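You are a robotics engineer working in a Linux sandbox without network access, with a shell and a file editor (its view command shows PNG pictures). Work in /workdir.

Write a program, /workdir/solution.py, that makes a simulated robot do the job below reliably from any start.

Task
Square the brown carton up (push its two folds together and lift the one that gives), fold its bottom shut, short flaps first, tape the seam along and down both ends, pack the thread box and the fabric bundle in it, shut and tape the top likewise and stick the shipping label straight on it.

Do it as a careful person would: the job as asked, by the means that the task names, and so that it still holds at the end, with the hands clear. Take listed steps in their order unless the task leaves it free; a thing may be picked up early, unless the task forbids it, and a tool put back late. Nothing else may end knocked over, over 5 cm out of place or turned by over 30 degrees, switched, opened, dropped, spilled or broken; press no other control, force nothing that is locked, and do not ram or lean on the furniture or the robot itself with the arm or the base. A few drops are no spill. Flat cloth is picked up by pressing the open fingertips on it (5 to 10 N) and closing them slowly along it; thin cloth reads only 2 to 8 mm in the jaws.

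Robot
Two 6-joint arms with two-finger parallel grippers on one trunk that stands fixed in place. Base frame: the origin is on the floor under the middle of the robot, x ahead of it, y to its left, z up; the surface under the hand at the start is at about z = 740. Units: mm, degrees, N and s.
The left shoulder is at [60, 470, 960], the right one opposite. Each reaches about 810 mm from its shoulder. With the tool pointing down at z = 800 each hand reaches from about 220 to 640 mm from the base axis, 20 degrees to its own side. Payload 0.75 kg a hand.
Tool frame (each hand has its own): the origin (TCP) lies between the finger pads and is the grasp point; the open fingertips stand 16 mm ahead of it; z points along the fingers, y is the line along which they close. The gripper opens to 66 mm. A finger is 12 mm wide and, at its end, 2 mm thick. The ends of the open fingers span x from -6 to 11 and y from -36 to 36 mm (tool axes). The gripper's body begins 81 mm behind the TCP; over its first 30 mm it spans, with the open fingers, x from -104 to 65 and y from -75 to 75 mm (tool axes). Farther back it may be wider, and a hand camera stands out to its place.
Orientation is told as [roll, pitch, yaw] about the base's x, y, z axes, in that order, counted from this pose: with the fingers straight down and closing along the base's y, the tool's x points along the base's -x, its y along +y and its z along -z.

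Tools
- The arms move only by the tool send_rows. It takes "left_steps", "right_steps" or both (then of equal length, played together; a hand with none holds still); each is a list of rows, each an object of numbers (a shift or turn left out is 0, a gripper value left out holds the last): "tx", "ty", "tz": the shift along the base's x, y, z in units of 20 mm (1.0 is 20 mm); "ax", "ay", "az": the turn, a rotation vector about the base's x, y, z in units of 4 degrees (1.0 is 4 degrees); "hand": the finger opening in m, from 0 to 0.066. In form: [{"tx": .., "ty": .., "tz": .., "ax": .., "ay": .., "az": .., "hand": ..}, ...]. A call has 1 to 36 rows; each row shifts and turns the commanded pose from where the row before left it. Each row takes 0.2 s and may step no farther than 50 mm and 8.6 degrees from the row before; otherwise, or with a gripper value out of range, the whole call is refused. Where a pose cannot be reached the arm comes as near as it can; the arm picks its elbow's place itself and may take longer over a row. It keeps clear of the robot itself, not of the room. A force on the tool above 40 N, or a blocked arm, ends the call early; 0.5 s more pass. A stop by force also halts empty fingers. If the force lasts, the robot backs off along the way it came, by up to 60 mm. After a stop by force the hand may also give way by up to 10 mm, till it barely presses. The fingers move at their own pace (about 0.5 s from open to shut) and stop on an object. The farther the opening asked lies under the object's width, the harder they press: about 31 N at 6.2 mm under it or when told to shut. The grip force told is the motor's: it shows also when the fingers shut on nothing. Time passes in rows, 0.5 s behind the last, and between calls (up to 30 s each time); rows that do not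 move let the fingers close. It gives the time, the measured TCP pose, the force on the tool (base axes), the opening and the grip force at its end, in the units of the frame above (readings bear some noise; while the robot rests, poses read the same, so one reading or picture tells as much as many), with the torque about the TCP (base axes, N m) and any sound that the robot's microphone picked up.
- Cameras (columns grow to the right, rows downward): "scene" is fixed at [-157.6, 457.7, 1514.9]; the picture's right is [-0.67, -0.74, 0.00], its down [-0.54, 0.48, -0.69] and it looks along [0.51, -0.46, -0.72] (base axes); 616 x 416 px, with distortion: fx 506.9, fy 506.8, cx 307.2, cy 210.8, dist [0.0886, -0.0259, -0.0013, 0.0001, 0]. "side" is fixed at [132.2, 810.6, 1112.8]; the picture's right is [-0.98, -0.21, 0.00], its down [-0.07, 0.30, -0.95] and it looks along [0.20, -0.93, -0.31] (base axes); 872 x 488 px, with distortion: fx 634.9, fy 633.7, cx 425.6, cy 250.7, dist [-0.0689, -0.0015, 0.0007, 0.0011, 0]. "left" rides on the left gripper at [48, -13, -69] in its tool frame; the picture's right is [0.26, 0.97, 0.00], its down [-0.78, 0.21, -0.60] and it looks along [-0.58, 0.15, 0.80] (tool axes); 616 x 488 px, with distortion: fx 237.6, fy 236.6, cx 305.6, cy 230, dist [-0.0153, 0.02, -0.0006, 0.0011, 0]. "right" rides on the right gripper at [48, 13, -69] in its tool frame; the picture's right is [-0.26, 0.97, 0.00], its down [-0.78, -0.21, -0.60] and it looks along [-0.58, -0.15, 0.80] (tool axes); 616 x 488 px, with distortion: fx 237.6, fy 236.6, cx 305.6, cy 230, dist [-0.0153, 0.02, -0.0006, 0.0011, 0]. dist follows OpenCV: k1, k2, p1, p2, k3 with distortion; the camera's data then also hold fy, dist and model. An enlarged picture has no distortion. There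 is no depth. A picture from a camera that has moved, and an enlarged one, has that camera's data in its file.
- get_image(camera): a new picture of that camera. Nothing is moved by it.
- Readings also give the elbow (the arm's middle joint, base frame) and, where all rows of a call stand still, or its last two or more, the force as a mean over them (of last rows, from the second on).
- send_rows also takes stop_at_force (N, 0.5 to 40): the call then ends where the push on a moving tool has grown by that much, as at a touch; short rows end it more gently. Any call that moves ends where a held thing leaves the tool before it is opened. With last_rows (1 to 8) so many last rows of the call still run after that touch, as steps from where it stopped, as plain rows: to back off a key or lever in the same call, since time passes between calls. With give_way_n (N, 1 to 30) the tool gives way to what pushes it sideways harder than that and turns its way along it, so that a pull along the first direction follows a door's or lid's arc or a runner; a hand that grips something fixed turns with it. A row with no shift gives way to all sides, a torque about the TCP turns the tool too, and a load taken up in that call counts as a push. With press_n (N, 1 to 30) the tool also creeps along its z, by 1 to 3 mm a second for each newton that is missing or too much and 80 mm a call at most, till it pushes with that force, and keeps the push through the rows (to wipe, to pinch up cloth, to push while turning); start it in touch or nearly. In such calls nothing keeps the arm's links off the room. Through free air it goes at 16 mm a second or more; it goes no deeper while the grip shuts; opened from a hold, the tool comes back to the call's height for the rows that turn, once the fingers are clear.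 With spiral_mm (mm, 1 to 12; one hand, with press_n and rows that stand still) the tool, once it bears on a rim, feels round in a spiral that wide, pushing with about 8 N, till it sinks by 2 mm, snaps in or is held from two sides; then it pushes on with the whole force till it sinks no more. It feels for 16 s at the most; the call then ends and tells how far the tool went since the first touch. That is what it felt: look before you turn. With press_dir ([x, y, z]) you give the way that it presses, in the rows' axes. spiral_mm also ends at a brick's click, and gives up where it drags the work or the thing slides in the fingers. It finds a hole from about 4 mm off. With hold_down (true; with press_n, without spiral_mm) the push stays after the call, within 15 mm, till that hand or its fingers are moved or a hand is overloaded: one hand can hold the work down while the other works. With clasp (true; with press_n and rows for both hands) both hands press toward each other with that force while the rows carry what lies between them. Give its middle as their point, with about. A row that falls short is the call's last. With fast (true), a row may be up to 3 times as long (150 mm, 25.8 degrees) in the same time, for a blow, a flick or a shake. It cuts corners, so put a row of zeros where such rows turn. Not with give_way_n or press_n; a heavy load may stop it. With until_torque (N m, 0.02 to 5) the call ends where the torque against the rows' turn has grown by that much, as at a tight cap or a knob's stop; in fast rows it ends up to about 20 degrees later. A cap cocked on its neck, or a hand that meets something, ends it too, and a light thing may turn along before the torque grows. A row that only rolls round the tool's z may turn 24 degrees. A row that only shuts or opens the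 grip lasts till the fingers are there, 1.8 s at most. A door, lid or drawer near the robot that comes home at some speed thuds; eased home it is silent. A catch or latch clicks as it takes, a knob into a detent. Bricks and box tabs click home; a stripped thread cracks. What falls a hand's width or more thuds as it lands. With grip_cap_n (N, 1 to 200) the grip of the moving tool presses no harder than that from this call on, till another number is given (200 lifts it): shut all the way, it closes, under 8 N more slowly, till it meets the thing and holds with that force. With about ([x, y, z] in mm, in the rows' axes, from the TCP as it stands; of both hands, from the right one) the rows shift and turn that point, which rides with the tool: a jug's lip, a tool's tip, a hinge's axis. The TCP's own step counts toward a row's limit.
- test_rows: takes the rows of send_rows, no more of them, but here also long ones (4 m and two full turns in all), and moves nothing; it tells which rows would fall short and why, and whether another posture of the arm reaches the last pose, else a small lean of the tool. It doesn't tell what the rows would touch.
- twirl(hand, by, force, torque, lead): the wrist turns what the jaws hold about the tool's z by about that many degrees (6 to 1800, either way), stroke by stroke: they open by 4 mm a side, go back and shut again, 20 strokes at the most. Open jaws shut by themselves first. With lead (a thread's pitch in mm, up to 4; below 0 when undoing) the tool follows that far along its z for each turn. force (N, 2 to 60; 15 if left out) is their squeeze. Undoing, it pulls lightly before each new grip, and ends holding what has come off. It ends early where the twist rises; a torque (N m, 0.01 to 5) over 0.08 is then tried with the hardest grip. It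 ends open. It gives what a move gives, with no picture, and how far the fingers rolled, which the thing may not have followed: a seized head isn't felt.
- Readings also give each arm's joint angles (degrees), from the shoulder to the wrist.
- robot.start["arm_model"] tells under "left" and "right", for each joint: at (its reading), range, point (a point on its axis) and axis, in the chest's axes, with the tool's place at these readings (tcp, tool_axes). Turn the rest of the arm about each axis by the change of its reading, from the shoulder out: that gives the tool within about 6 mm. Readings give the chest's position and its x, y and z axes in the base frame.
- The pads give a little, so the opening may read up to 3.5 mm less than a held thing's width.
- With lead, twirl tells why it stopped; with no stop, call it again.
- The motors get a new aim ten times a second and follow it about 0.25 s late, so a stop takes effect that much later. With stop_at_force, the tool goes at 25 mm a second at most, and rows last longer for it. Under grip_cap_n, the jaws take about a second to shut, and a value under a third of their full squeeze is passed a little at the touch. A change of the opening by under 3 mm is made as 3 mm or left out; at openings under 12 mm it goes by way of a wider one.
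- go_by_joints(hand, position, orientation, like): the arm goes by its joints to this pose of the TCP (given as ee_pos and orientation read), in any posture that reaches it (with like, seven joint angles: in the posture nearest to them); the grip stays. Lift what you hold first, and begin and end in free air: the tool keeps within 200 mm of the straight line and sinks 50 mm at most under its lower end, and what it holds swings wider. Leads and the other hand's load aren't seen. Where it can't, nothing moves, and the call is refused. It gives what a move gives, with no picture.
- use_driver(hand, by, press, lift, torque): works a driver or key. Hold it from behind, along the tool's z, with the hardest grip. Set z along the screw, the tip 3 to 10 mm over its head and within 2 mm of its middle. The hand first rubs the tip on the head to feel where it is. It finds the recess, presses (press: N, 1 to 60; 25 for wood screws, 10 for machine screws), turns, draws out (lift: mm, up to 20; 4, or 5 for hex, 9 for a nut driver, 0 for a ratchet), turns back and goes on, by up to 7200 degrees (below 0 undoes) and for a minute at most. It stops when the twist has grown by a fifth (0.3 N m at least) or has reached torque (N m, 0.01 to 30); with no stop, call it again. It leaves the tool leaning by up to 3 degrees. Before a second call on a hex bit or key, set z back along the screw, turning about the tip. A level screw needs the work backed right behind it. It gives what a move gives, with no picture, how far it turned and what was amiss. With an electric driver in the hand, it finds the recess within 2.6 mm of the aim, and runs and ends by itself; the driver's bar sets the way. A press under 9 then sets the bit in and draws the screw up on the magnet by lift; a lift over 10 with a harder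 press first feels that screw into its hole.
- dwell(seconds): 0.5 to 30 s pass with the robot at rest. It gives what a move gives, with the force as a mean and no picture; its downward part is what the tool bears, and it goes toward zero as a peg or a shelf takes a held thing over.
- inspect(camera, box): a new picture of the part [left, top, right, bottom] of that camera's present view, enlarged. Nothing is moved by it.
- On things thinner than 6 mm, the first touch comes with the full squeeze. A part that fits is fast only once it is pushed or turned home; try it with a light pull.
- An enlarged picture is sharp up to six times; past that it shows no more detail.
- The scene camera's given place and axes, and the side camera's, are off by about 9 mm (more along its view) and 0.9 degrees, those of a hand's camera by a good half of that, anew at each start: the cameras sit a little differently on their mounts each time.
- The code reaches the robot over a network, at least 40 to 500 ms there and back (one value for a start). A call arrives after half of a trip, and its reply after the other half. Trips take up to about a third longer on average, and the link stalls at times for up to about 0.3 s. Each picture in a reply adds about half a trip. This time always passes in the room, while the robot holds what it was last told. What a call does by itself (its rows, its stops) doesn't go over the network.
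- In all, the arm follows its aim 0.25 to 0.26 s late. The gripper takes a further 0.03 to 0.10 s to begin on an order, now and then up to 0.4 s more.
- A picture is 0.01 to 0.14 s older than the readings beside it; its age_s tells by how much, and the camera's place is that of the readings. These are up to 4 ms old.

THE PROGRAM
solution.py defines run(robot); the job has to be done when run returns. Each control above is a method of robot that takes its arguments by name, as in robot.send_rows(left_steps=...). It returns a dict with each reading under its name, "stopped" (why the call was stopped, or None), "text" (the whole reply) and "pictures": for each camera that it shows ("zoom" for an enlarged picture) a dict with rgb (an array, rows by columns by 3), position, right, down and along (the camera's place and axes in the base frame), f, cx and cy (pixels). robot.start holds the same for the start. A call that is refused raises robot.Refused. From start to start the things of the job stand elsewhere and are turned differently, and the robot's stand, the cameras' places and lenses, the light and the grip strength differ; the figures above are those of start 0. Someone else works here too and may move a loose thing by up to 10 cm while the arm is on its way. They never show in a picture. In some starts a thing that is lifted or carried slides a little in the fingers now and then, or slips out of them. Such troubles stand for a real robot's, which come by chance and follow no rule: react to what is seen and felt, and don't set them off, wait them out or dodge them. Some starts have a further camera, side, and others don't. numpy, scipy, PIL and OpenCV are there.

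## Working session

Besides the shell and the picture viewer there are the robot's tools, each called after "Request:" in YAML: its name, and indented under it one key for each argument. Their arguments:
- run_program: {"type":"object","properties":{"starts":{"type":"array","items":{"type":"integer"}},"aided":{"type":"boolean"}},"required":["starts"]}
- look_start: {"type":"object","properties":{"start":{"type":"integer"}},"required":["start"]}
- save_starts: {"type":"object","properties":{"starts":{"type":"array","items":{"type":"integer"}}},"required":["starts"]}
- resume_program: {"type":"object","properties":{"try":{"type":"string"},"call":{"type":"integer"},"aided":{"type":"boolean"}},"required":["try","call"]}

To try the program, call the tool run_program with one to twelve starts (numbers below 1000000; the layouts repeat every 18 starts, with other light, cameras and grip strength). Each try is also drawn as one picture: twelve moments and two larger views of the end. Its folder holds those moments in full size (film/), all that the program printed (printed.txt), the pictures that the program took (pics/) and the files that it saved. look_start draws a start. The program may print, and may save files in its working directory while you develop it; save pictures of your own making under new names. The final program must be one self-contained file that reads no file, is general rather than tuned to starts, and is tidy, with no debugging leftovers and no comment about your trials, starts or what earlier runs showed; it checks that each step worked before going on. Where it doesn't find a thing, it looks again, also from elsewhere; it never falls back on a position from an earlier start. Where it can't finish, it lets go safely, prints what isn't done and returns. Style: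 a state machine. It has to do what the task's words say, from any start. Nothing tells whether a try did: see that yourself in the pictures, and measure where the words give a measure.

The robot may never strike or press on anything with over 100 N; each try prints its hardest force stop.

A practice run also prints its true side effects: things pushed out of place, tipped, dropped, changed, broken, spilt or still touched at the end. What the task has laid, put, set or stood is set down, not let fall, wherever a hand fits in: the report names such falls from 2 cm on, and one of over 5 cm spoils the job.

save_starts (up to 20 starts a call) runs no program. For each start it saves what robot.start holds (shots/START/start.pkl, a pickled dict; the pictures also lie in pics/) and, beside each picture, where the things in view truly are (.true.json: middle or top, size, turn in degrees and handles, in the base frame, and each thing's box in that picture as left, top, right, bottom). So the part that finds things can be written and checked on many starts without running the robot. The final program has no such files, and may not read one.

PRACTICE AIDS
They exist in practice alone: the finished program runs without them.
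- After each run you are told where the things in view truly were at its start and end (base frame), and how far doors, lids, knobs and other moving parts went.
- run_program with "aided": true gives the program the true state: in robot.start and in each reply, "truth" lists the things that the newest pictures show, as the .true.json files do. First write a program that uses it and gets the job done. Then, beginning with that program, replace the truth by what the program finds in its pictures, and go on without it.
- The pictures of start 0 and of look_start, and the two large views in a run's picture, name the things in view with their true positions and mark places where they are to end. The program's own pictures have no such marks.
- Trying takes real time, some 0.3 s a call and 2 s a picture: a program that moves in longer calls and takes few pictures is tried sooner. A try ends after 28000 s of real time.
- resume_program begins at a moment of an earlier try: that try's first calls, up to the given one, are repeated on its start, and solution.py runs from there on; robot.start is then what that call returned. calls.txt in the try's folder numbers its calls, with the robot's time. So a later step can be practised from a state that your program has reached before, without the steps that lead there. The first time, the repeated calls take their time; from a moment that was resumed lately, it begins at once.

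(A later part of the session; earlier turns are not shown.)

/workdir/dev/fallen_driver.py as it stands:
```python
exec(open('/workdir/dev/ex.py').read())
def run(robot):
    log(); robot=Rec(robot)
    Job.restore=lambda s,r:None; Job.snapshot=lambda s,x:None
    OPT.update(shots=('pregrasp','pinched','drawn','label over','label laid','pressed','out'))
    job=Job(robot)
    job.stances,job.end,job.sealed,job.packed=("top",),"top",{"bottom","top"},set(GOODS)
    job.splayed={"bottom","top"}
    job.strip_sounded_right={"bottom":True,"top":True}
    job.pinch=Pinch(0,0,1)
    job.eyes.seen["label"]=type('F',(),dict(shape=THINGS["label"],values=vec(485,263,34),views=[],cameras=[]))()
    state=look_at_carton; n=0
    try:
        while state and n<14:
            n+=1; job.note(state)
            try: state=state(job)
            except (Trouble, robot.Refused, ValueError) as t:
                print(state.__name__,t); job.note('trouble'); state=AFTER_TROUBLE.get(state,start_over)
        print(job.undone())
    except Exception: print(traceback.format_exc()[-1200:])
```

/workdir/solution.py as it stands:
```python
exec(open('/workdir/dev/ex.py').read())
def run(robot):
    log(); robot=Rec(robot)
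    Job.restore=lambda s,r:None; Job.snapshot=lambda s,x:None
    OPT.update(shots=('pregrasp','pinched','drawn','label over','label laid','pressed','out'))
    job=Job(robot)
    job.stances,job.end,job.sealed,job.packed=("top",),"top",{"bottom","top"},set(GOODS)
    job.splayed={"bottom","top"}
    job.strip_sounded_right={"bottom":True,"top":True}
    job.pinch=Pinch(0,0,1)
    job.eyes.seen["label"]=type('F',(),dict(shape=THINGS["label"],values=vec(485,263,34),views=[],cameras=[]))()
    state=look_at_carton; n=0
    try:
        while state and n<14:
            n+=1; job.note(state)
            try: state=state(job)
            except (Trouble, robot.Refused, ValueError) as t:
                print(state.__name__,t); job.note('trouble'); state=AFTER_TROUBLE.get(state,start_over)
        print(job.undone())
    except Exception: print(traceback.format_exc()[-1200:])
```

View /tmp/a.png

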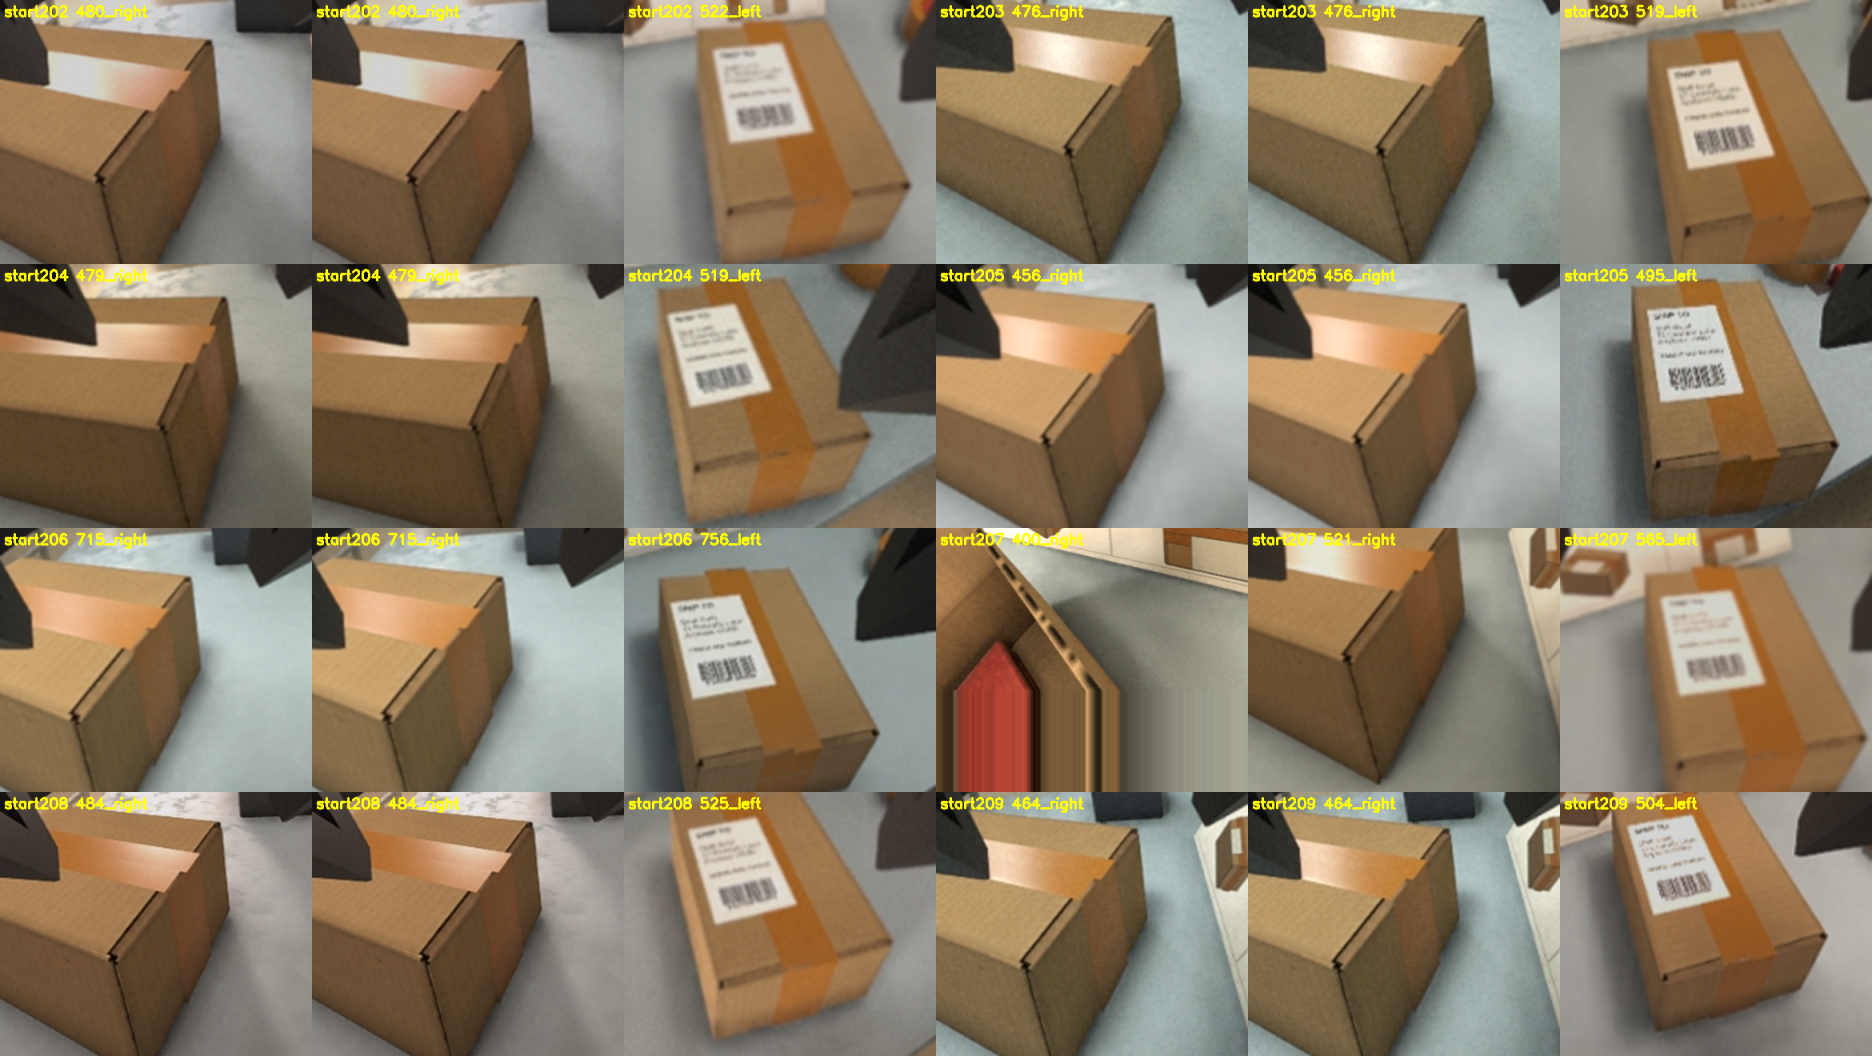

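```bash
cd /workdir && python3 dev/build.py && python3 dev/lint.py; cat dev/build.py dev/head.txt; awk 'length>125{print FILENAME": "FNR": "length}' src/*.py | wc -l
```

```text
2047 lines; longest 149
never read: ['_', '__call__', '__init__', '__matmul__', 'run', 'score']
candidates unused {'score'}
leave_seam unused {'z'}
thing unused {'attempt'}
undefined: ['trouble']
long: [(713, 132), (715, 147), (746, 132), (790, 133), (858, 136), (972, 137), (1020, 132), (1027, 139), (1101, 145), (1144, 137), (1149, 134), (1225, 132), (1250, 138), (1301, 134), (1336, 134), (1466, 136), (1698, 142), (1929, 138), (1967, 149)]
"""src/*.py -> one file without the dev notes"""
import glob,re,sys,ast
HEAD=open('/workdir/dev/head.txt').read()
parts=[]
for f in sorted(glob.glob('/workdir/src/*.py')):
    L=[l for l in open(f).read().rstrip('\n').split('\n') if not re.match(r'\s*(job|self)\.note\(|\s*self\.rgb = rgb|\s*self\.tints = ',l)]
    parts.append('\n'.join(L))
src=HEAD+'\n\n\n'.join(parts)+'\n'
ast.parse(src); assert 'note(' not in src
open(sys.argv[1] if len(sys.argv)>1 else '/workdir/solution.py','w').write(src)
print(len(src.split('\n')),'lines; longest',max(map(len,src.split('\n'))))
"""Squares a flat carton up, tapes its bottom, packs it, tapes its top and labels it.

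A state machine: every state is a function that does one step and returns the next state. After each step,
look_at_carton sees how far the job has got and picks the step that follows, so one that failed is done again.
Things are found by fitting their faces to the hand cameras' pictures, which also calibrates the soft arms.
Units are mm, degrees and N.
"""

31
```

```bash
cd /workdir && cat src/h_tape.py
```

```text
# ---------------------------------------------------------------- taping

SEAM_END = HALF[0] + CARD + ROLLER_RADIUS  # the roller's middle, as it touches an end wall
FAR_LEG, NEAR_LEG = 44.0, 38.0             # so far the roller is told down each end; at the near one it overshoots
ROLLING_PUSH = 12.5


def gun_hold(pitch=GUN_PITCH, tcp=(-61, -18, 0)):
    """The tool in the gun's frame: on the handle, with the camera toward the nose."""
    return Pose(tcp, ry(-pitch) @ DOWN @ rz(180))


def rollable(hand, pose, limit=168.0):
    """The pose, rolled just enough about the fingers for the wrist to reach it."""
    q = inverse(hand, pose)
    return pose if q is None else pose @ Pose(R=rz(-SIDE[hand] * (np.clip(q[5], -limit, limit) - q[5])))


def gun_at(box, x, z, tilt, y=0.0):
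    """The gun's pose with the roller's middle x along the seam and z over the top."""
    return box @ Pose((x, y, z + CARD), ry(tilt) @ NOSE_DOWN) @ Pose(-ROLLER)


def rolling(hold, box, x, z, tilt, y=0.0, push=(0, 0)):
    """The hand's pose for that, pushing along and up.

    It allows for the gun twisting about the fingers under load, and for its straying to the right as it comes nearer.
    """
    gun = gun_at(box, x, z, tilt, y + 5 * ramp(-x, -40, SEAM_END))
    hand = gun @ hold
    force = box.R @ (push[0], 0, push[1])
    load = hand.pushing(force, gun(ROLLER)).push + hand.pushing(GUN_WEIGHT * EZ, gun(GUN_BALANCE)).push
    twist = np.clip(0.007 * load[3:] @ hand.R[:, 2], -6, 6)
    return (hand @ Pose(R=rz(twist))).pushing(force, gun(ROLLER))


def in_gun_reach(box):
    """Whether the gun can be taken from end to end of a carton that stands so."""
    stations = ((SEAM_END + 14, -FAR_LEG, -11), (SEAM_END + 4, 24, -15), (-SEAM_END, -NEAR_LEG, -68))
    return min(ease("right", rolling(gun_hold(), box, *station)) for station in stations) > 9 and not astray(box, 60, 18)


def gun_grip(lying):
    """The hand on the handle of the gun as it lies."""
    return rollable("right", lying @ gun_hold(5, (-48, -17, 5)))


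def holds_gun(job):
    return 15 < job.arms.opening["right"] < 36


def gun_aloft(job):
    """Two poses high over the gun's place: as it was picked up, and turned for the seam."""
    high = gun_grip(job.gun_home).shifted(230 * EZ)
    return high, Pose(high.p + 40 * EZ, axes(-EZ, y=rolling(job.gun_hold, work_place(0), 0, 0, 0).R[:, 1]))


def pick_up_gun(job):
    """In a light grip the gun tips as it is lifted, nose down, until its handle rests against the hand."""
    arms = job.arms
    lying = job.approach("tape gun", lambda: {"right": gun_grip(job.eyes.pose("tape gun")).shifted(65 * EZ)}, {"right": 56})
    job.gun_home = job.gun_home or lying
    job.must(arms.move({"right": gun_grip(lying)}, step=9), "met something at the tape gun")
    arms.grip({"right": 0}, rows=7, grip_cap_n=12)
    job.note("gripped")
    job.must(holds_gun(job), "missed the tape gun")
    arms.carry("right", GUN_WEIGHT, gun_hold().inv()(GUN_BALANCE))
    job.must(arms.shift({"right": 230 * EZ}, step=14), "could not lift the tape gun")
    arms.grip({"right": 0}, grip_cap_n=200)
    job.note("up")
    job.gun_hold = job.eyes.gun_hold()


def take_gun(job):
    """Finds the tape gun and picks it up."""
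    job.eyes.thing("tape gun", "right")
    pick_up_gun(job)
    return line_up_gun


def fetch_gun(job):
    """Brings a gun that has slipped away back to its place; the carton is moved if it is in the way of that."""
    lying = job.eyes.thing("tape gun", "right")
    if max(lying.gap(job.gun_home) / vec(20, 12)) < 1:
        job.gun_home = None
        return look_at_carton
    if job.arms.room_from_carton([gun_grip(lying).shifted(height * EZ) for height in (0, 65)]) < 15:
        goals = [flat_pose(x, y, -23, job.box.p[2]) for x, y in ((350, 30), (450, 40), (380, -70))]
        carry_carton(job, max(goals, key=lambda goal: goal.gap(gun_grip(lying))[0]))
        return look_at_carton
    pick_up_gun(job)
    job.arms.shift({"right": 60 * EZ})
    return return_gun


class Roller:
    """Steers the tape gun's roller over the carton, which the left hand holds down.

    A station is the roller's x, z and tilt, and its push along and up. All is told in the carton's frame.
    """

    def __init__(self, job):
        self.job, self.arms, self.box, self.holding = job, job.arms, job.box, job.arms.aim["left"]
        self.nearest = self.box.inv()(job.arms.tip("left"))[0] + 40  # that the roller may come to the left fingertips
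        self.gun = self.lag = None

    def go(self, *stations, step=5, steer=(0, 0, 0)):
        """Goes through the stations. What the roller then lags along the axes to steer is made up on the next way."""
        arms, box = self.arms, self.box
        right = [rolling(self.job.gun_hold, box, x, z, tilt, push=push) for x, z, tilt, *push in stations]
        left = [self.holding.pushing(self.holding.push[:3] - 0.6 * along * (abs(along) > 2) * box.R[:, 0]) for *_, along, _ in stations]
        self.job.must(arms.move({"left": left, "right": right}, step=step, spin=3), "the tape gun was stopped on the carton")
        wanted = gun_at(box, *stations[-1][:3])
        self.gun = arms.at["right"] @ right[-1].inv() @ wanted
        self.lag = (wanted(ROLLER) - self.gun(ROLLER)) @ box.R
        arms.drives["right"].bias.p += box.R @ (0.85 * np.clip(self.lag, -14, 14) * steer)

    def reach(self, station, steer, step=5):
        """Goes to a station and corrects the roller's place there."""
        for _ in range(3):
            self.go(station, step=step, steer=steer)
            if np.abs(self.lag * steer).max() < 3:
                return

    def roll(self, x, tilt=-15):
        """Rolls along the seam."""
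        self.go((x, ROLLER_RADIUS, tilt, -1, -ROLLING_PUSH), step=8, steer=(0.7, 1, 0))

    def stick(self, x, z, tilt, way):
        """Presses on an end wall harder and harder till the tape is heard; gives the push with which to roll on."""
        self.arms.sounds.clear()
        for push in (5, 6, 7, 8):
            self.go((x, z, tilt, push * way, 0), steer=(0, 0.5, 0.5))
            if "rip" in self.arms.sounds or self.lag[0] * way < -16:
                break
        return (push + 1.5) * way

    def look(self, axes=(1, 1, 1)):
        """Corrects the carton's place by where the roller is seen on it. Gives the error, or None if it isn't seen."""
        error = self.job.eyes.gun_error(self.box, self.gun)
        if error is not None:
            self.box = self.box.shifted(-self.box.R @ (error * axes))
        return error

    def listen(self, where):
        """The tape rips as it is laid, and snaps if it parts."""
        self.job.must("rip" in self.arms.sounds and "snap" not in self.arms.sounds, "the tape did not stick " + where)
        self.arms.sounds.clear()


def line_up_gun(job):
    """Holds the roller over the seam in sight of the left camera, until it is seen where it is meant to be."""
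    arms = job.arms
    roller = job.roller = Roller(job)
    job.strip_sounded_right[job.end] = False
    arms.swing({"right": gun_aloft(job)[1]})
    arms.swing({"right": rolling(job.gun_hold, job.box, 75, 55, -15, -140)})
    job.must(arms.move({"right": rolling(job.gun_hold, job.box, 65, 40, -15)}, step=15), "met something over the carton")
    arms.settle(["right"])
    job.gun_hold = job.eyes.gun_hold()
    for attempt in range(4):
        roller.reach((roller.nearest + 14, 26, -15, 0, 0), (1, 1, 1), step=8)
        error = roller.look()
        job.note("hover")
        if error is not None and np.abs(error).max() < 5 + 2 * attempt:
            return tape_far_half
    raise Trouble("the roller is not seen over the seam")


def tape_far_half(job):
    """Starts the strip on the far end, and rolls it up and along the seam as far as the left fingers."""
    arms, roller, end = job.arms, job.roller, SEAM_END
    roller.go((end + 16, 26, -13, 0, 0), (end + 16, -FAR_LEG, -11, 0, 0), step=12)
    arms.settle(["right"])
    roller.reach((end + 8, -FAR_LEG, -11, 0, 0), (0, 1, 1))
    job.note("ready")
    roller.go((end, -FAR_LEG, -11, 0, 0))
    push = roller.stick(end, -FAR_LEG, -11, -1)
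    job.note("on far")
    roller.go((end, -26, -12, push, 0), steer=(0, 1, 1))
    roller.reach((end, -10, -13, push, 0), (0, 1, 1))
    job.note("far top")
    roller.listen("to the far end")
    roller.go((end + 5, -6, -15, 0, 0), (end + 5, 24, -15, 0, 0), step=10)
    arms.settle(["right"])
    roller.reach((93, 22, -15, 0, 0), (1, 1, 1), step=10)
    job.note("over")
    roller.go((93, ROLLER_RADIUS, -15, 0, -5), steer=(1, 1, 0))
    job.must(roller.lag[2] < 12, "the roller missed the top")
    roller.box = roller.box.shifted(-0.7 * roller.lag[2] * EZ)
    roller.reach((93, ROLLER_RADIUS, -15, 0, -ROLLING_PUSH), (1, 1, 0))
    job.note("on top")
    roller.roll(72)
    for x in (roller.nearest + 22, roller.nearest):
        roller.roll(x)
        roller.look((0.5, 1, 0))
    job.note("mid")
    roller.listen("along the seam")
    return tape_near_half


def tape_near_half(job):
    """The left hand moves aside; the strip goes on along the seam and down the near end, and is cut off there."""
    arms, roller, box, end = job.arms, job.roller, job.box, SEAM_END
    side = box @ tool((0, 56, CARD), leaning(EY, 50, EY))
    arms.move({"left": Pose(roller.holding.p + box.R @ (-45, 25, 50), roller.holding.R)}, step=12)
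    arms.swing({"left": Pose(box((-80, 130, 80)), roller.holding.toward(side, 0.5).R)})
    arms.swing({"left": side.shifted(box.R @ (0, 25, 45))})
    arms.move({"left": side.shifted(20 * EZ)})
    arms.settle(["left"])
    roller.holding = side.pushing(-15 * EZ)
    job.must(arms.move({"left": roller.holding}, step=8), "could not hold the carton")
    job.note("side")
    for x, tilt in ((-8, -15), (-40, -17), (-72, -20), (-96, -25)):
        roller.roll(x, tilt)
    job.note("off")
    roller.listen("along the seam")
    roller.go((-105, ROLLER_RADIUS, -30, 0, 0), step=30)
    job.gun_hold = job.eyes.gun_hold()
    for _ in range(3):
        roller.go((-end - 10, 8, -45, 0, 0), (-end - 10, -12, -66, 0, 0), step=30)
        arms.settle(["right"])
        roller.reach((-end - 5, -12, -68, 0, 0), (0, 1, 1))
        job.note("round")
        job.must("snap" not in arms.sounds, "the tape parted at the near edge")
        roller.go((-end, -12, -68, 0, 0))
        push = roller.stick(-end, -12, -68, 1)
        job.note("edge")
        if roller.lag[0] > -16:
            break
        roller.go((-end + 10, 16, -60, 0, 0), step=12)  # it has climbed back onto the top
        roller.box = roller.box.shifted(-9 * EZ)
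    roller.go((-end, -26, -68, push, 0), steer=(0, 1, 1))
    job.must(roller.lag[0] > -22, "the roller is not on the near end")
    job.note("half")
    roller.listen("to the near end")
    roller.go((-end, -NEAR_LEG, -68, push, 0), steer=(0, 1, 0))
    job.note("wall")
    job.strip_sounded_right[job.end] = True
    if "snap" not in arms.sounds:
        roller.go((-end - 6, -NEAR_LEG - 6, -60, 0, 0), (-end - 24, -NEAR_LEG - 30, -36, 0, 0), step=10)
    job.note("cut")
    return leave_seam


def leave_seam(job):
    """Takes the gun off to the right of the carton, which the left hand holds down till then."""
    arms, box = job.arms, job.box
    if not holds_gun(job):
        return start_over
    x, y, z = (box.inv() @ arms.at["right"] @ job.gun_hold.inv())(ROLLER)
    if y > -130:
        arms.move({"left": arms.aim["left"].pushing(-17 * (arms.tip("left")[2] < box.p[2] + 20) * EZ)})
        off_wall = (12 * np.sign(x) * (abs(x) > HALF[0]), 0, 15)
        arms.move({"right": [arms.aim["right"].shifted(box.R @ off_wall).pushing(np.zeros(3)),
                             rolling(job.gun_hold, box, x + off_wall[0], 40, -25 if x < 0 else -12, -60)]}, step=15)
        arms.move({"right": rolling(job.gun_hold, box, 0.4 * x, 50, -10, -190),
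                   "left": Pose(arms.aim["left"].p + box.R @ (0, 50, 70), arms.aim["left"].R)})
    return return_gun


def lift_gun(job):
    """Lifts the gun, if the hand still has it, so that it can be laid back."""
    arms = job.arms
    if not holds_gun(job):
        return start_over
    arms.carry("right", GUN_WEIGHT, gun_hold().inv()(GUN_BALANCE))
    arms.shift({"right": max(TABLE + 250 - arms.at["right"].p[2], 20) * EZ}, step=14)
    arms.grip({"right": 0}, grip_cap_n=200)
    arms.settle(["right"])
    return return_gun


def return_gun(job):
    """Sets the gun's nose down where it lay and lowers its handle round that point."""
    arms = job.arms
    high, turned = gun_aloft(job)
    nose = job.gun_home((ROLLER[0] + ROLLER_RADIUS, 0, 0)) * (1, 1, 0) + (TABLE + 3) * EZ
    level = gun_grip(job.gun_home).shifted(job.gun_home.R @ (-10, 0, -2))

    def lowered(dip):
        return Pose(level.turned(job.gun_home.R @ (0, dip, 0), nose).p, level.R)

    arms.swing({"right": turned})
    arms.swing({"right": high})
    arms.move({"right": lowered(43).shifted(25 * EZ)})
    arms.settle(["right"])
    job.note("over")
    arms.move({"right": lowered(43)}, step=8, grips={"right": 0}, grip_cap_n=12)
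    arms.carry("right", 1.5)
    job.must(arms.move({"right": [lowered(a) for a in range(40, -1, -4)]}, step=10), "could not lay the tape gun down")
    job.note("down")
    arms.carry("right", 0)
    arms.grip({"right": 50}, grip_cap_n=200)
    arms.shift({"right": -70 * level.R[:, 2] + 60 * EZ}, step=20)
    job.note("laid")
    job.gun_home = None
    return look_at_carton
```

```bash
cd /workdir && cat src/i_pack.py src/f_open.py
```

```text
# ---------------------------------------------------------------- turning over and packing

def facing_away(thing, hand):
    """The frame of a thing that looks the same from both ends, with its x away from a hand's shoulder."""
    return thing @ Pose(R=rz(180 * (thing.R[:, 0] @ (thing.p - shoulder(hand)) < 0)))


def tipping(start, goal, reach, stand):
    """The way of a carton's middle while it is tipped by 90 degrees, near side up, just over the table.

    It reaches so far ahead of its middle, and stands so far under it.
    """
    way = []
    for angle in np.arange(0, 91, 7.5):
        pose = start.toward(goal, angle / 90) @ Pose(R=ry(angle))
        pose.p[2] = TABLE + reach * sin(angle) + stand * cos(angle) + 15
        way.append(pose)
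    return way + [way[-1].shifted(-17 * EZ)]


def side_flap_holds(span, height, pitch, splay):
    """Both hands' holds, from the lying carton's middle, on the two upright flaps at its near end."""
    return {h: Pose((-106, SIDE[h] * (span + CARD / 2), height), axes((cos(pitch), 0, -sin(pitch)), x=-EZ))
            .turned(-SIDE[h] * splay * EZ, vec(-HEIGHT / 2, SIDE[h] * span, 0)) for h in HANDS}


def stand_up(job, holds, reach, stand, goal):
    """Stands the lying carton up on its far end."""
    arms = job.arms

    def middle():
        return flat_pose(*job.box.p[:2], job.box.yaw, TABLE + stand)

    def astride(hand, back=0.0):
        return middle() @ holds[hand].shifted(-SIDE[hand] * 9 * EY) @ Pose(-back * EZ)

    job.approach("carton", lambda: {h: astride(h, 55) for h in HANDS})
    lying = middle()
    job.must(arms.move({h: [astride(h), lying @ holds[h]] for h in HANDS}, step=10), "met something at the flaps")
    arms.grip(dict.fromkeys(HANDS, 0), rows=5)
    job.note("pinched")
    job.must(min(arms.opening.values()) > 1, "missed a flap")
    job.must(arms.move({h: [pose @ holds[h] for pose in tipping(lying, goal, reach, stand)] for h in HANDS}, step=14, spin=4),
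             "could not stand the carton up")
    job.note("stood")
    arms.grip(dict.fromkeys(HANDS, 50))
    arms.shift({h: 50 * EZ + goal.R @ (-15, 10 * SIDE[h], 0) for h in HANDS})


def turn_over(job):
    """Clasps the carton between the open hands and lays it on its far end."""
    arms = job.arms

    def middle():
        return job.box.shifted(-HEIGHT / 2 * EZ)

    def slanted(hand, slant):
        side = SIDE[hand]
        return tool((-42, side * (HALF[1] + CARD), 4),
                    axes((sin(slant), -side * cos(slant), 0), x=-vec(cos(slant), side * sin(slant), 0)))

    first = {h: easiest(h, [middle()], [slanted(h, s) for s in slants]) for h, slants in (("left", (28, 20, 36)), ("right", (10, 3, -4, 18)))}
    last = {"left": slanted("left", 28), "right": slanted("right", 20)}

    def clasp(hand, share, gap=0.0, push=0.0):
        pose = way[round(share * (len(way) - 1))] if share else middle()
        outward = SIDE[hand] * pose.R[:, 1]
        return (pose @ first[hand].toward(last[hand], share)).shifted(gap * outward).pushing(-push * outward)

    job.approach("carton", lambda: {h: clasp(h, 0, 35) for h in HANDS}, dict.fromkeys(HANDS, 56))
    job.stances = ("bottom", "tipped")
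    way = [pose.shifted(3 * EZ) for pose in tipping(middle(), flat_pose(450, -30, -3), HALF[0] + CARD, HEIGHT / 2 + FLAP)]
    way[-1] = way[-2].shifted(-20 * EZ)
    job.must(arms.move({h: [clasp(h, 0), clasp(h, 0, push=9)] for h in HANDS}, step=8), "could not clasp the carton")
    job.note("clasped")
    job.must(arms.move({h: [clasp(h, s, push=9) for s in np.linspace(0.01, 1, len(way))] for h in HANDS}, step=12, spin=4),
             "could not tip the carton")
    job.note("tipped")
    arms.move({h: [clasp(h, 1), clasp(h, 1, 35)] for h in HANDS}, step=10)
    return look_at_carton


def stand_on_bottom(job):
    """Takes the tipped carton by its long flaps and stands it on its taped bottom."""
    job.stances = ("tipped", "top")
    stand_up(job, side_flap_holds(HALF[1], 12, 20, 17), HEIGHT / 2 + CARD, HALF[0] + CARD, flat_pose(402, -30, -4))
    return look_at_carton


GOODS = {"thread box": ("left", vec(125, 52, 44)), "fabric bundle": ("right", vec(130, 54, 38))}


def still_to_pack(job):
    """The goods that are not in the carton: what was taken there counts once it has been seen in it."""
    job.packed |= {name for name in job.taken if job.eyes.shows_inside(name)}
    return [name for name in GOODS if name not in job.packed]


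def goods_hold(name, lean=12.0, back=0.0):
    """The tool in the frame of one of the goods: across it, with the wrist leaning toward its near end."""
    return tool((-back, 0, GOODS[name][1][2] - 21), leaning(-EX, lean, -EX))


def goods_grip(job, name, hold, height=0.0):
    return (facing_away(job.eyes.pose(name), GOODS[name][0]) @ hold).shifted(height * EZ)


def grasp_goods(job, name, hold):
    hand = GOODS[name][0]
    job.approach(name, lambda: {hand: goods_grip(job, name, hold, 70)})
    job.must(job.arms.move({hand: goods_grip(job, name, hold)}, step=8), "met something at the " + name)
    job.arms.grip({hand: 0}, rows=5)
    job.note("gripped")
    job.must(job.arms.opening[hand] > 35, "missed the " + name)


def draw_nearer(job):
    """Drags the next of the goods, which lies too far off to be lifted upright, toward the shoulder."""
    arms, name = job.arms, still_to_pack(job)[0]
    hand = GOODS[name][0]
    grasp_goods(job, name, goods_hold(name, 28, 30))
    job.must(arms.shift({hand: 80 * unit((shoulder(hand) - arms.aim[hand].p) * (1, 1, 0)) + 4 * EZ}, step=8),
             "could not drag the " + name)
    arms.grip({hand: WIDE})
    arms.shift({hand: 80 * EZ})
    return pack


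def pack(job):
    """Lays the next of the goods into the carton, lengthwise against the wall across from the hand."""
    arms, name = job.arms, still_to_pack(job)[0]
    (hand, size), hold = GOODS[name], goods_hold(name)
    side = SIDE[hand]

    def inside(across, height, tilt):
        """The thing's underside so far across, and its lower edge so high over the floor."""
        lift = CARD - HEIGHT + height + size[1] / 2 * sin(tilt)
        return job.box @ Pose((-3, -side * across, lift), rx(-side * tilt)) @ hold

    if np.linalg.norm((job.eyes.thing(name, hand).p - shoulder(hand))[:2]) > 615:
        return draw_nearer
    grasp_goods(job, name, hold)
    job.taken[name] = goods_grip(job, name, hold)
    arms.carry(hand, 1.0)
    job.must(arms.shift({hand: 80 * EZ}, step=14), "could not lift the " + name)
    job.find_carton([other for other in HANDS if other != hand])
    arms.travel({hand: inside(0, 195, 10)}, margin=55)
    job.note("carried")
    job.must(arms.opening[hand] > 35, "lost the " + name)
    job.must(arms.move({hand: [inside(5, 95, 12), inside(42, 55, 20)]}, step=12), "could not get into the carton")
    job.must(arms.move({hand: inside(44, 8, 20)}, step=8), "could not lay the " + name + " down")
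    job.note("in")
    arms.carry(hand, 0)
    arms.grip({hand: size[1] + 10})
    job.note("let go")
    arms.move({hand: [inside(32, 50, 20), inside(5, 110, 12), inside(0, 170, 10)]}, step=12)
    return look_at_carton


def put_back(job):
    """Sets goods that a hand still has down where they were taken."""
    arms = job.arms
    for name, grip in job.taken.items():
        hand, size = GOODS[name]
        if name not in job.packed and 35 < arms.opening[hand] < size[1] + 4:
            arms.shift({hand: max(TABLE + 210 - arms.at[hand].p[2], 20) * EZ}, step=14)
            arms.travel({hand: grip.shifted(70 * EZ)}, margin=55)
            arms.move({hand: grip.shifted(2 * EZ)}, step=8)
    return start_over
# ---------------------------------------------------------------- squaring the carton up

LEFT_FOLD = HALF[0] + 2.0  # the flat carton's edges, in its lying frame
RIGHT_FOLD = -HALF[0] - 2 * HALF[1] - 2.0
# A push opens the carton only if the fingertips' edges meet the folds level with the creases.
SQUEEZES = ((16, 20, 18), (17, 16, 22), (15, 25, 24))  # the left hand's lean, the right one's roll, the push


def right_corner(wall):
    """Where the right fold is, in the lying frame, with the short walls raised by this angle."""
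    return vec(0, -HALF[0] - 2 * HALF[1] * cos(wall), CARD + 2 * HALF[1] * sin(wall))


def next_when_lying(job):
    """The state that follows for a carton that lies on a long wall."""
    if job.wall > 8:
        return stand_tube if job.wall > 83 else square_up
    if not job.opening_place:  # the hands beside the carton have to stay short of the label's feeder and of the roll of tape
        label, gun = job.eyes.thing("label", "left", closely=False), job.eyes.thing("tape gun", "right", closely=False)
        job.opening_place = flat_pose(np.clip(min(label.p[0] - 112, gun(HUB)[0] - 100), 372, 430), 22, 0)
    return snap_open if max(job.box.gap(job.opening_place) / vec(17, 7)) < 1 else place_flat


def place_flat(job):
    """Drags the flat carton under both hands' fingertips to where there is room to open it."""
    arms, goal = job.arms, job.opening_place
    middle = Pose((0, -HALF[1], 0))

    def finger(hand, pose, height=0.0, push=0.0):
        spot = (pose @ middle)((0, 115 * SIDE[hand], 9 + height))
        return tool(spot, leaning(vec(-0.5, SIDE[hand], 0), 16, -EX)).pushing(-push * EZ)

    lying = job.approach("carton", lambda: {h: finger(h, job.box, 30) for h in HANDS}, dict.fromkeys(HANDS, 0))
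    start, end = lying @ middle, goal @ middle
    way = [Pose(start.toward(end, min(1, 2 * s)).p, start.toward(end, s).R) @ middle.inv() for s in np.linspace(0, 1, 9)]
    job.must(arms.move({h: [finger(h, lying), finger(h, lying, push=5)] for h in HANDS}, step=9), "met something over the carton")
    job.note("pressed")
    job.must(arms.move({h: [finger(h, pose, push=5) for pose in way] for h in HANDS}, step=12), "could not drag the carton")
    job.note("dragged")
    arms.move({h: [finger(h, goal), finger(h, goal, 40)] for h in HANDS})
    return look_at_carton


def snap_open(job):
    """Pushes the two folds together and lifts the right one, which gives, until the walls rise."""
    arms = job.arms
    lean, roll, hardest = SQUEEZES[job.retries % len(SQUEEZES)]
    edges = {"left": (-3.3, 0, TIP), "right": (-3.3, -20, TIP)}

    def beside():
        """The right hand is open and rolled: with its outer fingertip on the table, the inner one is at the crease."""
        return {"left": job.box @ tool((0, LEFT_FOLD + 12, 29), leaning(EY, lean, EY), edges["left"]),
                "right": job.box @ tool((0, RIGHT_FOLD - 13, 34), leaning(-EY, 19, -EY) @ rz(-roll), edges["right"])}

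    lying = job.approach("carton", beside, {"left": 0, "right": 36})
    across = lying.R[:, 1]
    arms.shift(dict.fromkeys(HANDS, -16 * EZ), step=8)
    job.must(arms.feel(dict.fromkeys(HANDS, -EZ), 30), "did not feel the table")
    job.note("down")
    spare = (arms.at["left"](edges["left"]) - arms.at["right"](edges["right"])) @ across - (LEFT_FOLD - RIGHT_FOLD) - 3
    left, right = arms.aim["left"], arms.aim["right"]
    arms.move({"left": [left.shifted(up * EZ - inward * across) for up, inward in ((4, 0), (1, 1), (0.5, 4), (0.5, spare))],
               "right": [right.pushing(-6 * EZ)] * 4}, step=4)
    job.must(arms.feel({"left": -across}, 32, 4), "did not feel the folds")
    job.note("in")
    left, right = arms.aim["left"].shifted(-0.5 * EZ), right.shifted(-arms.lead("right")[2] * EZ)

    def squeeze(stations, **options):
        """Takes the right fold to these angles of the walls with these pushes; the left hand leans out of their way."""
        leans = [np.interp(wall, (35, 62), (0, 24 - lean)) for wall, _ in stations]
        return arms.move({"left": [left.turned(-more * lying.R[:, 0], left((8, 0, TIP))).pushing(-0.7 * push * across - 5 * EZ)
                                   for more, (_, push) in zip(leans, stations)],
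                          "right": [right.shifted(lying.R @ (right_corner(wall) - right_corner(0))).pushing(push * across - 4 * (wall == 0) * EZ)
                                    for wall, push in stations]}, **options)

    job.must(squeeze(((0, 3), (0, 9), (4.2, 13), (4.2, hardest), (4.5, hardest)), rows=3), "the folds do not give")
    job.note("snap")
    job.must(squeeze(((9, hardest - 2), (16, 11), (25, 8), (35, 7)), step=9), "the folds do not give")
    job.note("35")
    highest = 63 if arms.lead("right") @ across < 6 else 35
    job.must(squeeze([(wall, 6) for wall in range(35, highest + 1, 4)], step=14), "the walls do not rise")
    job.note("70")
    squeeze([(wall, 2 - (highest - wall) / 12) for wall in range(highest - 11, 7, -11)], step=22)
    arms.shift({"left": 10 * across + 50 * EZ, "right": -15 * across + 60 * EZ})
    return look_at_carton


def square_up(job):
    """Bends the walls far past upright, so that they spring back to square."""
    arms = job.arms
    level = dict.fromkeys(HANDS, 0.0)  # how much higher than seen each hand has felt its support

    def slid(wall):
        """The carton goes to the right as it narrows, which makes room for the left hand."""
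        room = np.clip(job.box.p[1] + 80, 0, 2 * HALF[1] * (cos(job.wall) - cos(np.clip(wall, job.wall, max(job.wall, 75)))))
        return job.box @ Pose((0, -room, 0))

    def corner(wall, push=0.0, down=0.0, height=0.0, gap=0.0):
        """The open right hand astride the upper right corner, one fingertip on the top."""
        reach = WIDE / cos(20) if wall < 70 else WIDE * (cos(20) + sin(20) * cos(wall) / sin(wall))
        spot = right_corner(wall) + (0, reach - CARD * sin(wall) - gap, CARD + level["right"] + height)
        return (slid(wall) @ tool(spot, leaning(-EY, 20, -EX), (2, WIDE / 2, TIP))).pushing(job.box.R @ (0, push, -down))

    def blocking(wall, gap=0.0, height=2.0):
        """The left fingertips at the foot of the left wall, which keep the carton from sliding."""
        lean, lift = np.interp(wall, (40, 88), (15, 44)), np.interp(wall, (45, 70), (0, 4))
        pose = slid(wall) @ tool((0, LEFT_FOLD + 3 + gap, level["left"] + height + lift), leaning(EY, lean, -EX), (2, 0, TIP))
        return pose.pushing(-np.clip(wall / 20, 1, 4) * (gap == 0) * job.box.R[:, 1])

    lying = job.approach("carton", lambda: {"left": blocking(job.wall, 14, 30), "right": corner(job.wall, height=26, gap=20)},
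                         {"left": 0})
    first = job.wall
    job.must(arms.move({"left": blocking(first, 12, 6), "right": corner(first, height=9, gap=20)}, step=8),
             "met something beside the carton")
    job.must(arms.feel({"left": -EZ}, 27), "did not feel the table")
    level["left"] = arms.aim["left"].p[2] - blocking(first, 12, 0).p[2]
    arms.move({"left": [blocking(first, 12, 8), blocking(first, 8, 3)]}, step=4)
    job.note("under")
    walls = np.linspace(first, 92, 16)
    job.must(arms.move({"left": [blocking(a) for a in walls], "right": [corner(a, np.interp(a, (20, 60), (1, 3)), 0, 9) for a in walls]},
                       step=12, spin=4), "the walls do not rise")
    job.note("86")
    job.must(arms.feel({"right": -EZ}, 27), "did not feel the carton's top")
    level["right"] = arms.aim["right"].p[2] - corner(92).p[2]
    job.must(arms.move({"left": blocking(90), "right": corner(97, 4, 17)}, step=4), "the walls do not rise")
    job.note("90")
    job.must(arms.move({"left": [blocking(90, 14, 14), blocking(90, 30, 50), blocking(40, 90, 170).shifted(slid(90).p - slid(40).p)]},
                       step=16), "the left hand is caught")
    job.note("left gone")
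    job.must(arms.move({"right": [corner(a, 3, np.interp(a, (100, 135), (17, 10))) for a in range(100, 136, 5)]}, step=8),
             "the walls do not bend")
    job.robot.dwell(seconds=3)
    job.note("135")
    arms.move({"right": [corner(a, height=9, gap=5) for a in range(130, 79, -10)]}, step=14)
    arms.shift({"right": lying.R @ (0, -40, 50)})
    return look_at_carton


def stand_tube(job):
    """Stands the square tube up with its bottom flaps on top."""
    goal = flat_pose(np.clip(job.box.p[0] - 22, 345, 385), 0, 0)
    job.stances = ("lying", "bottom")
    stand_up(job, side_flap_holds(HALF[0], 39, 30, 19), HEIGHT / 2 + FLAP, HALF[1] + CARD, goal)
    return look_at_carton
```

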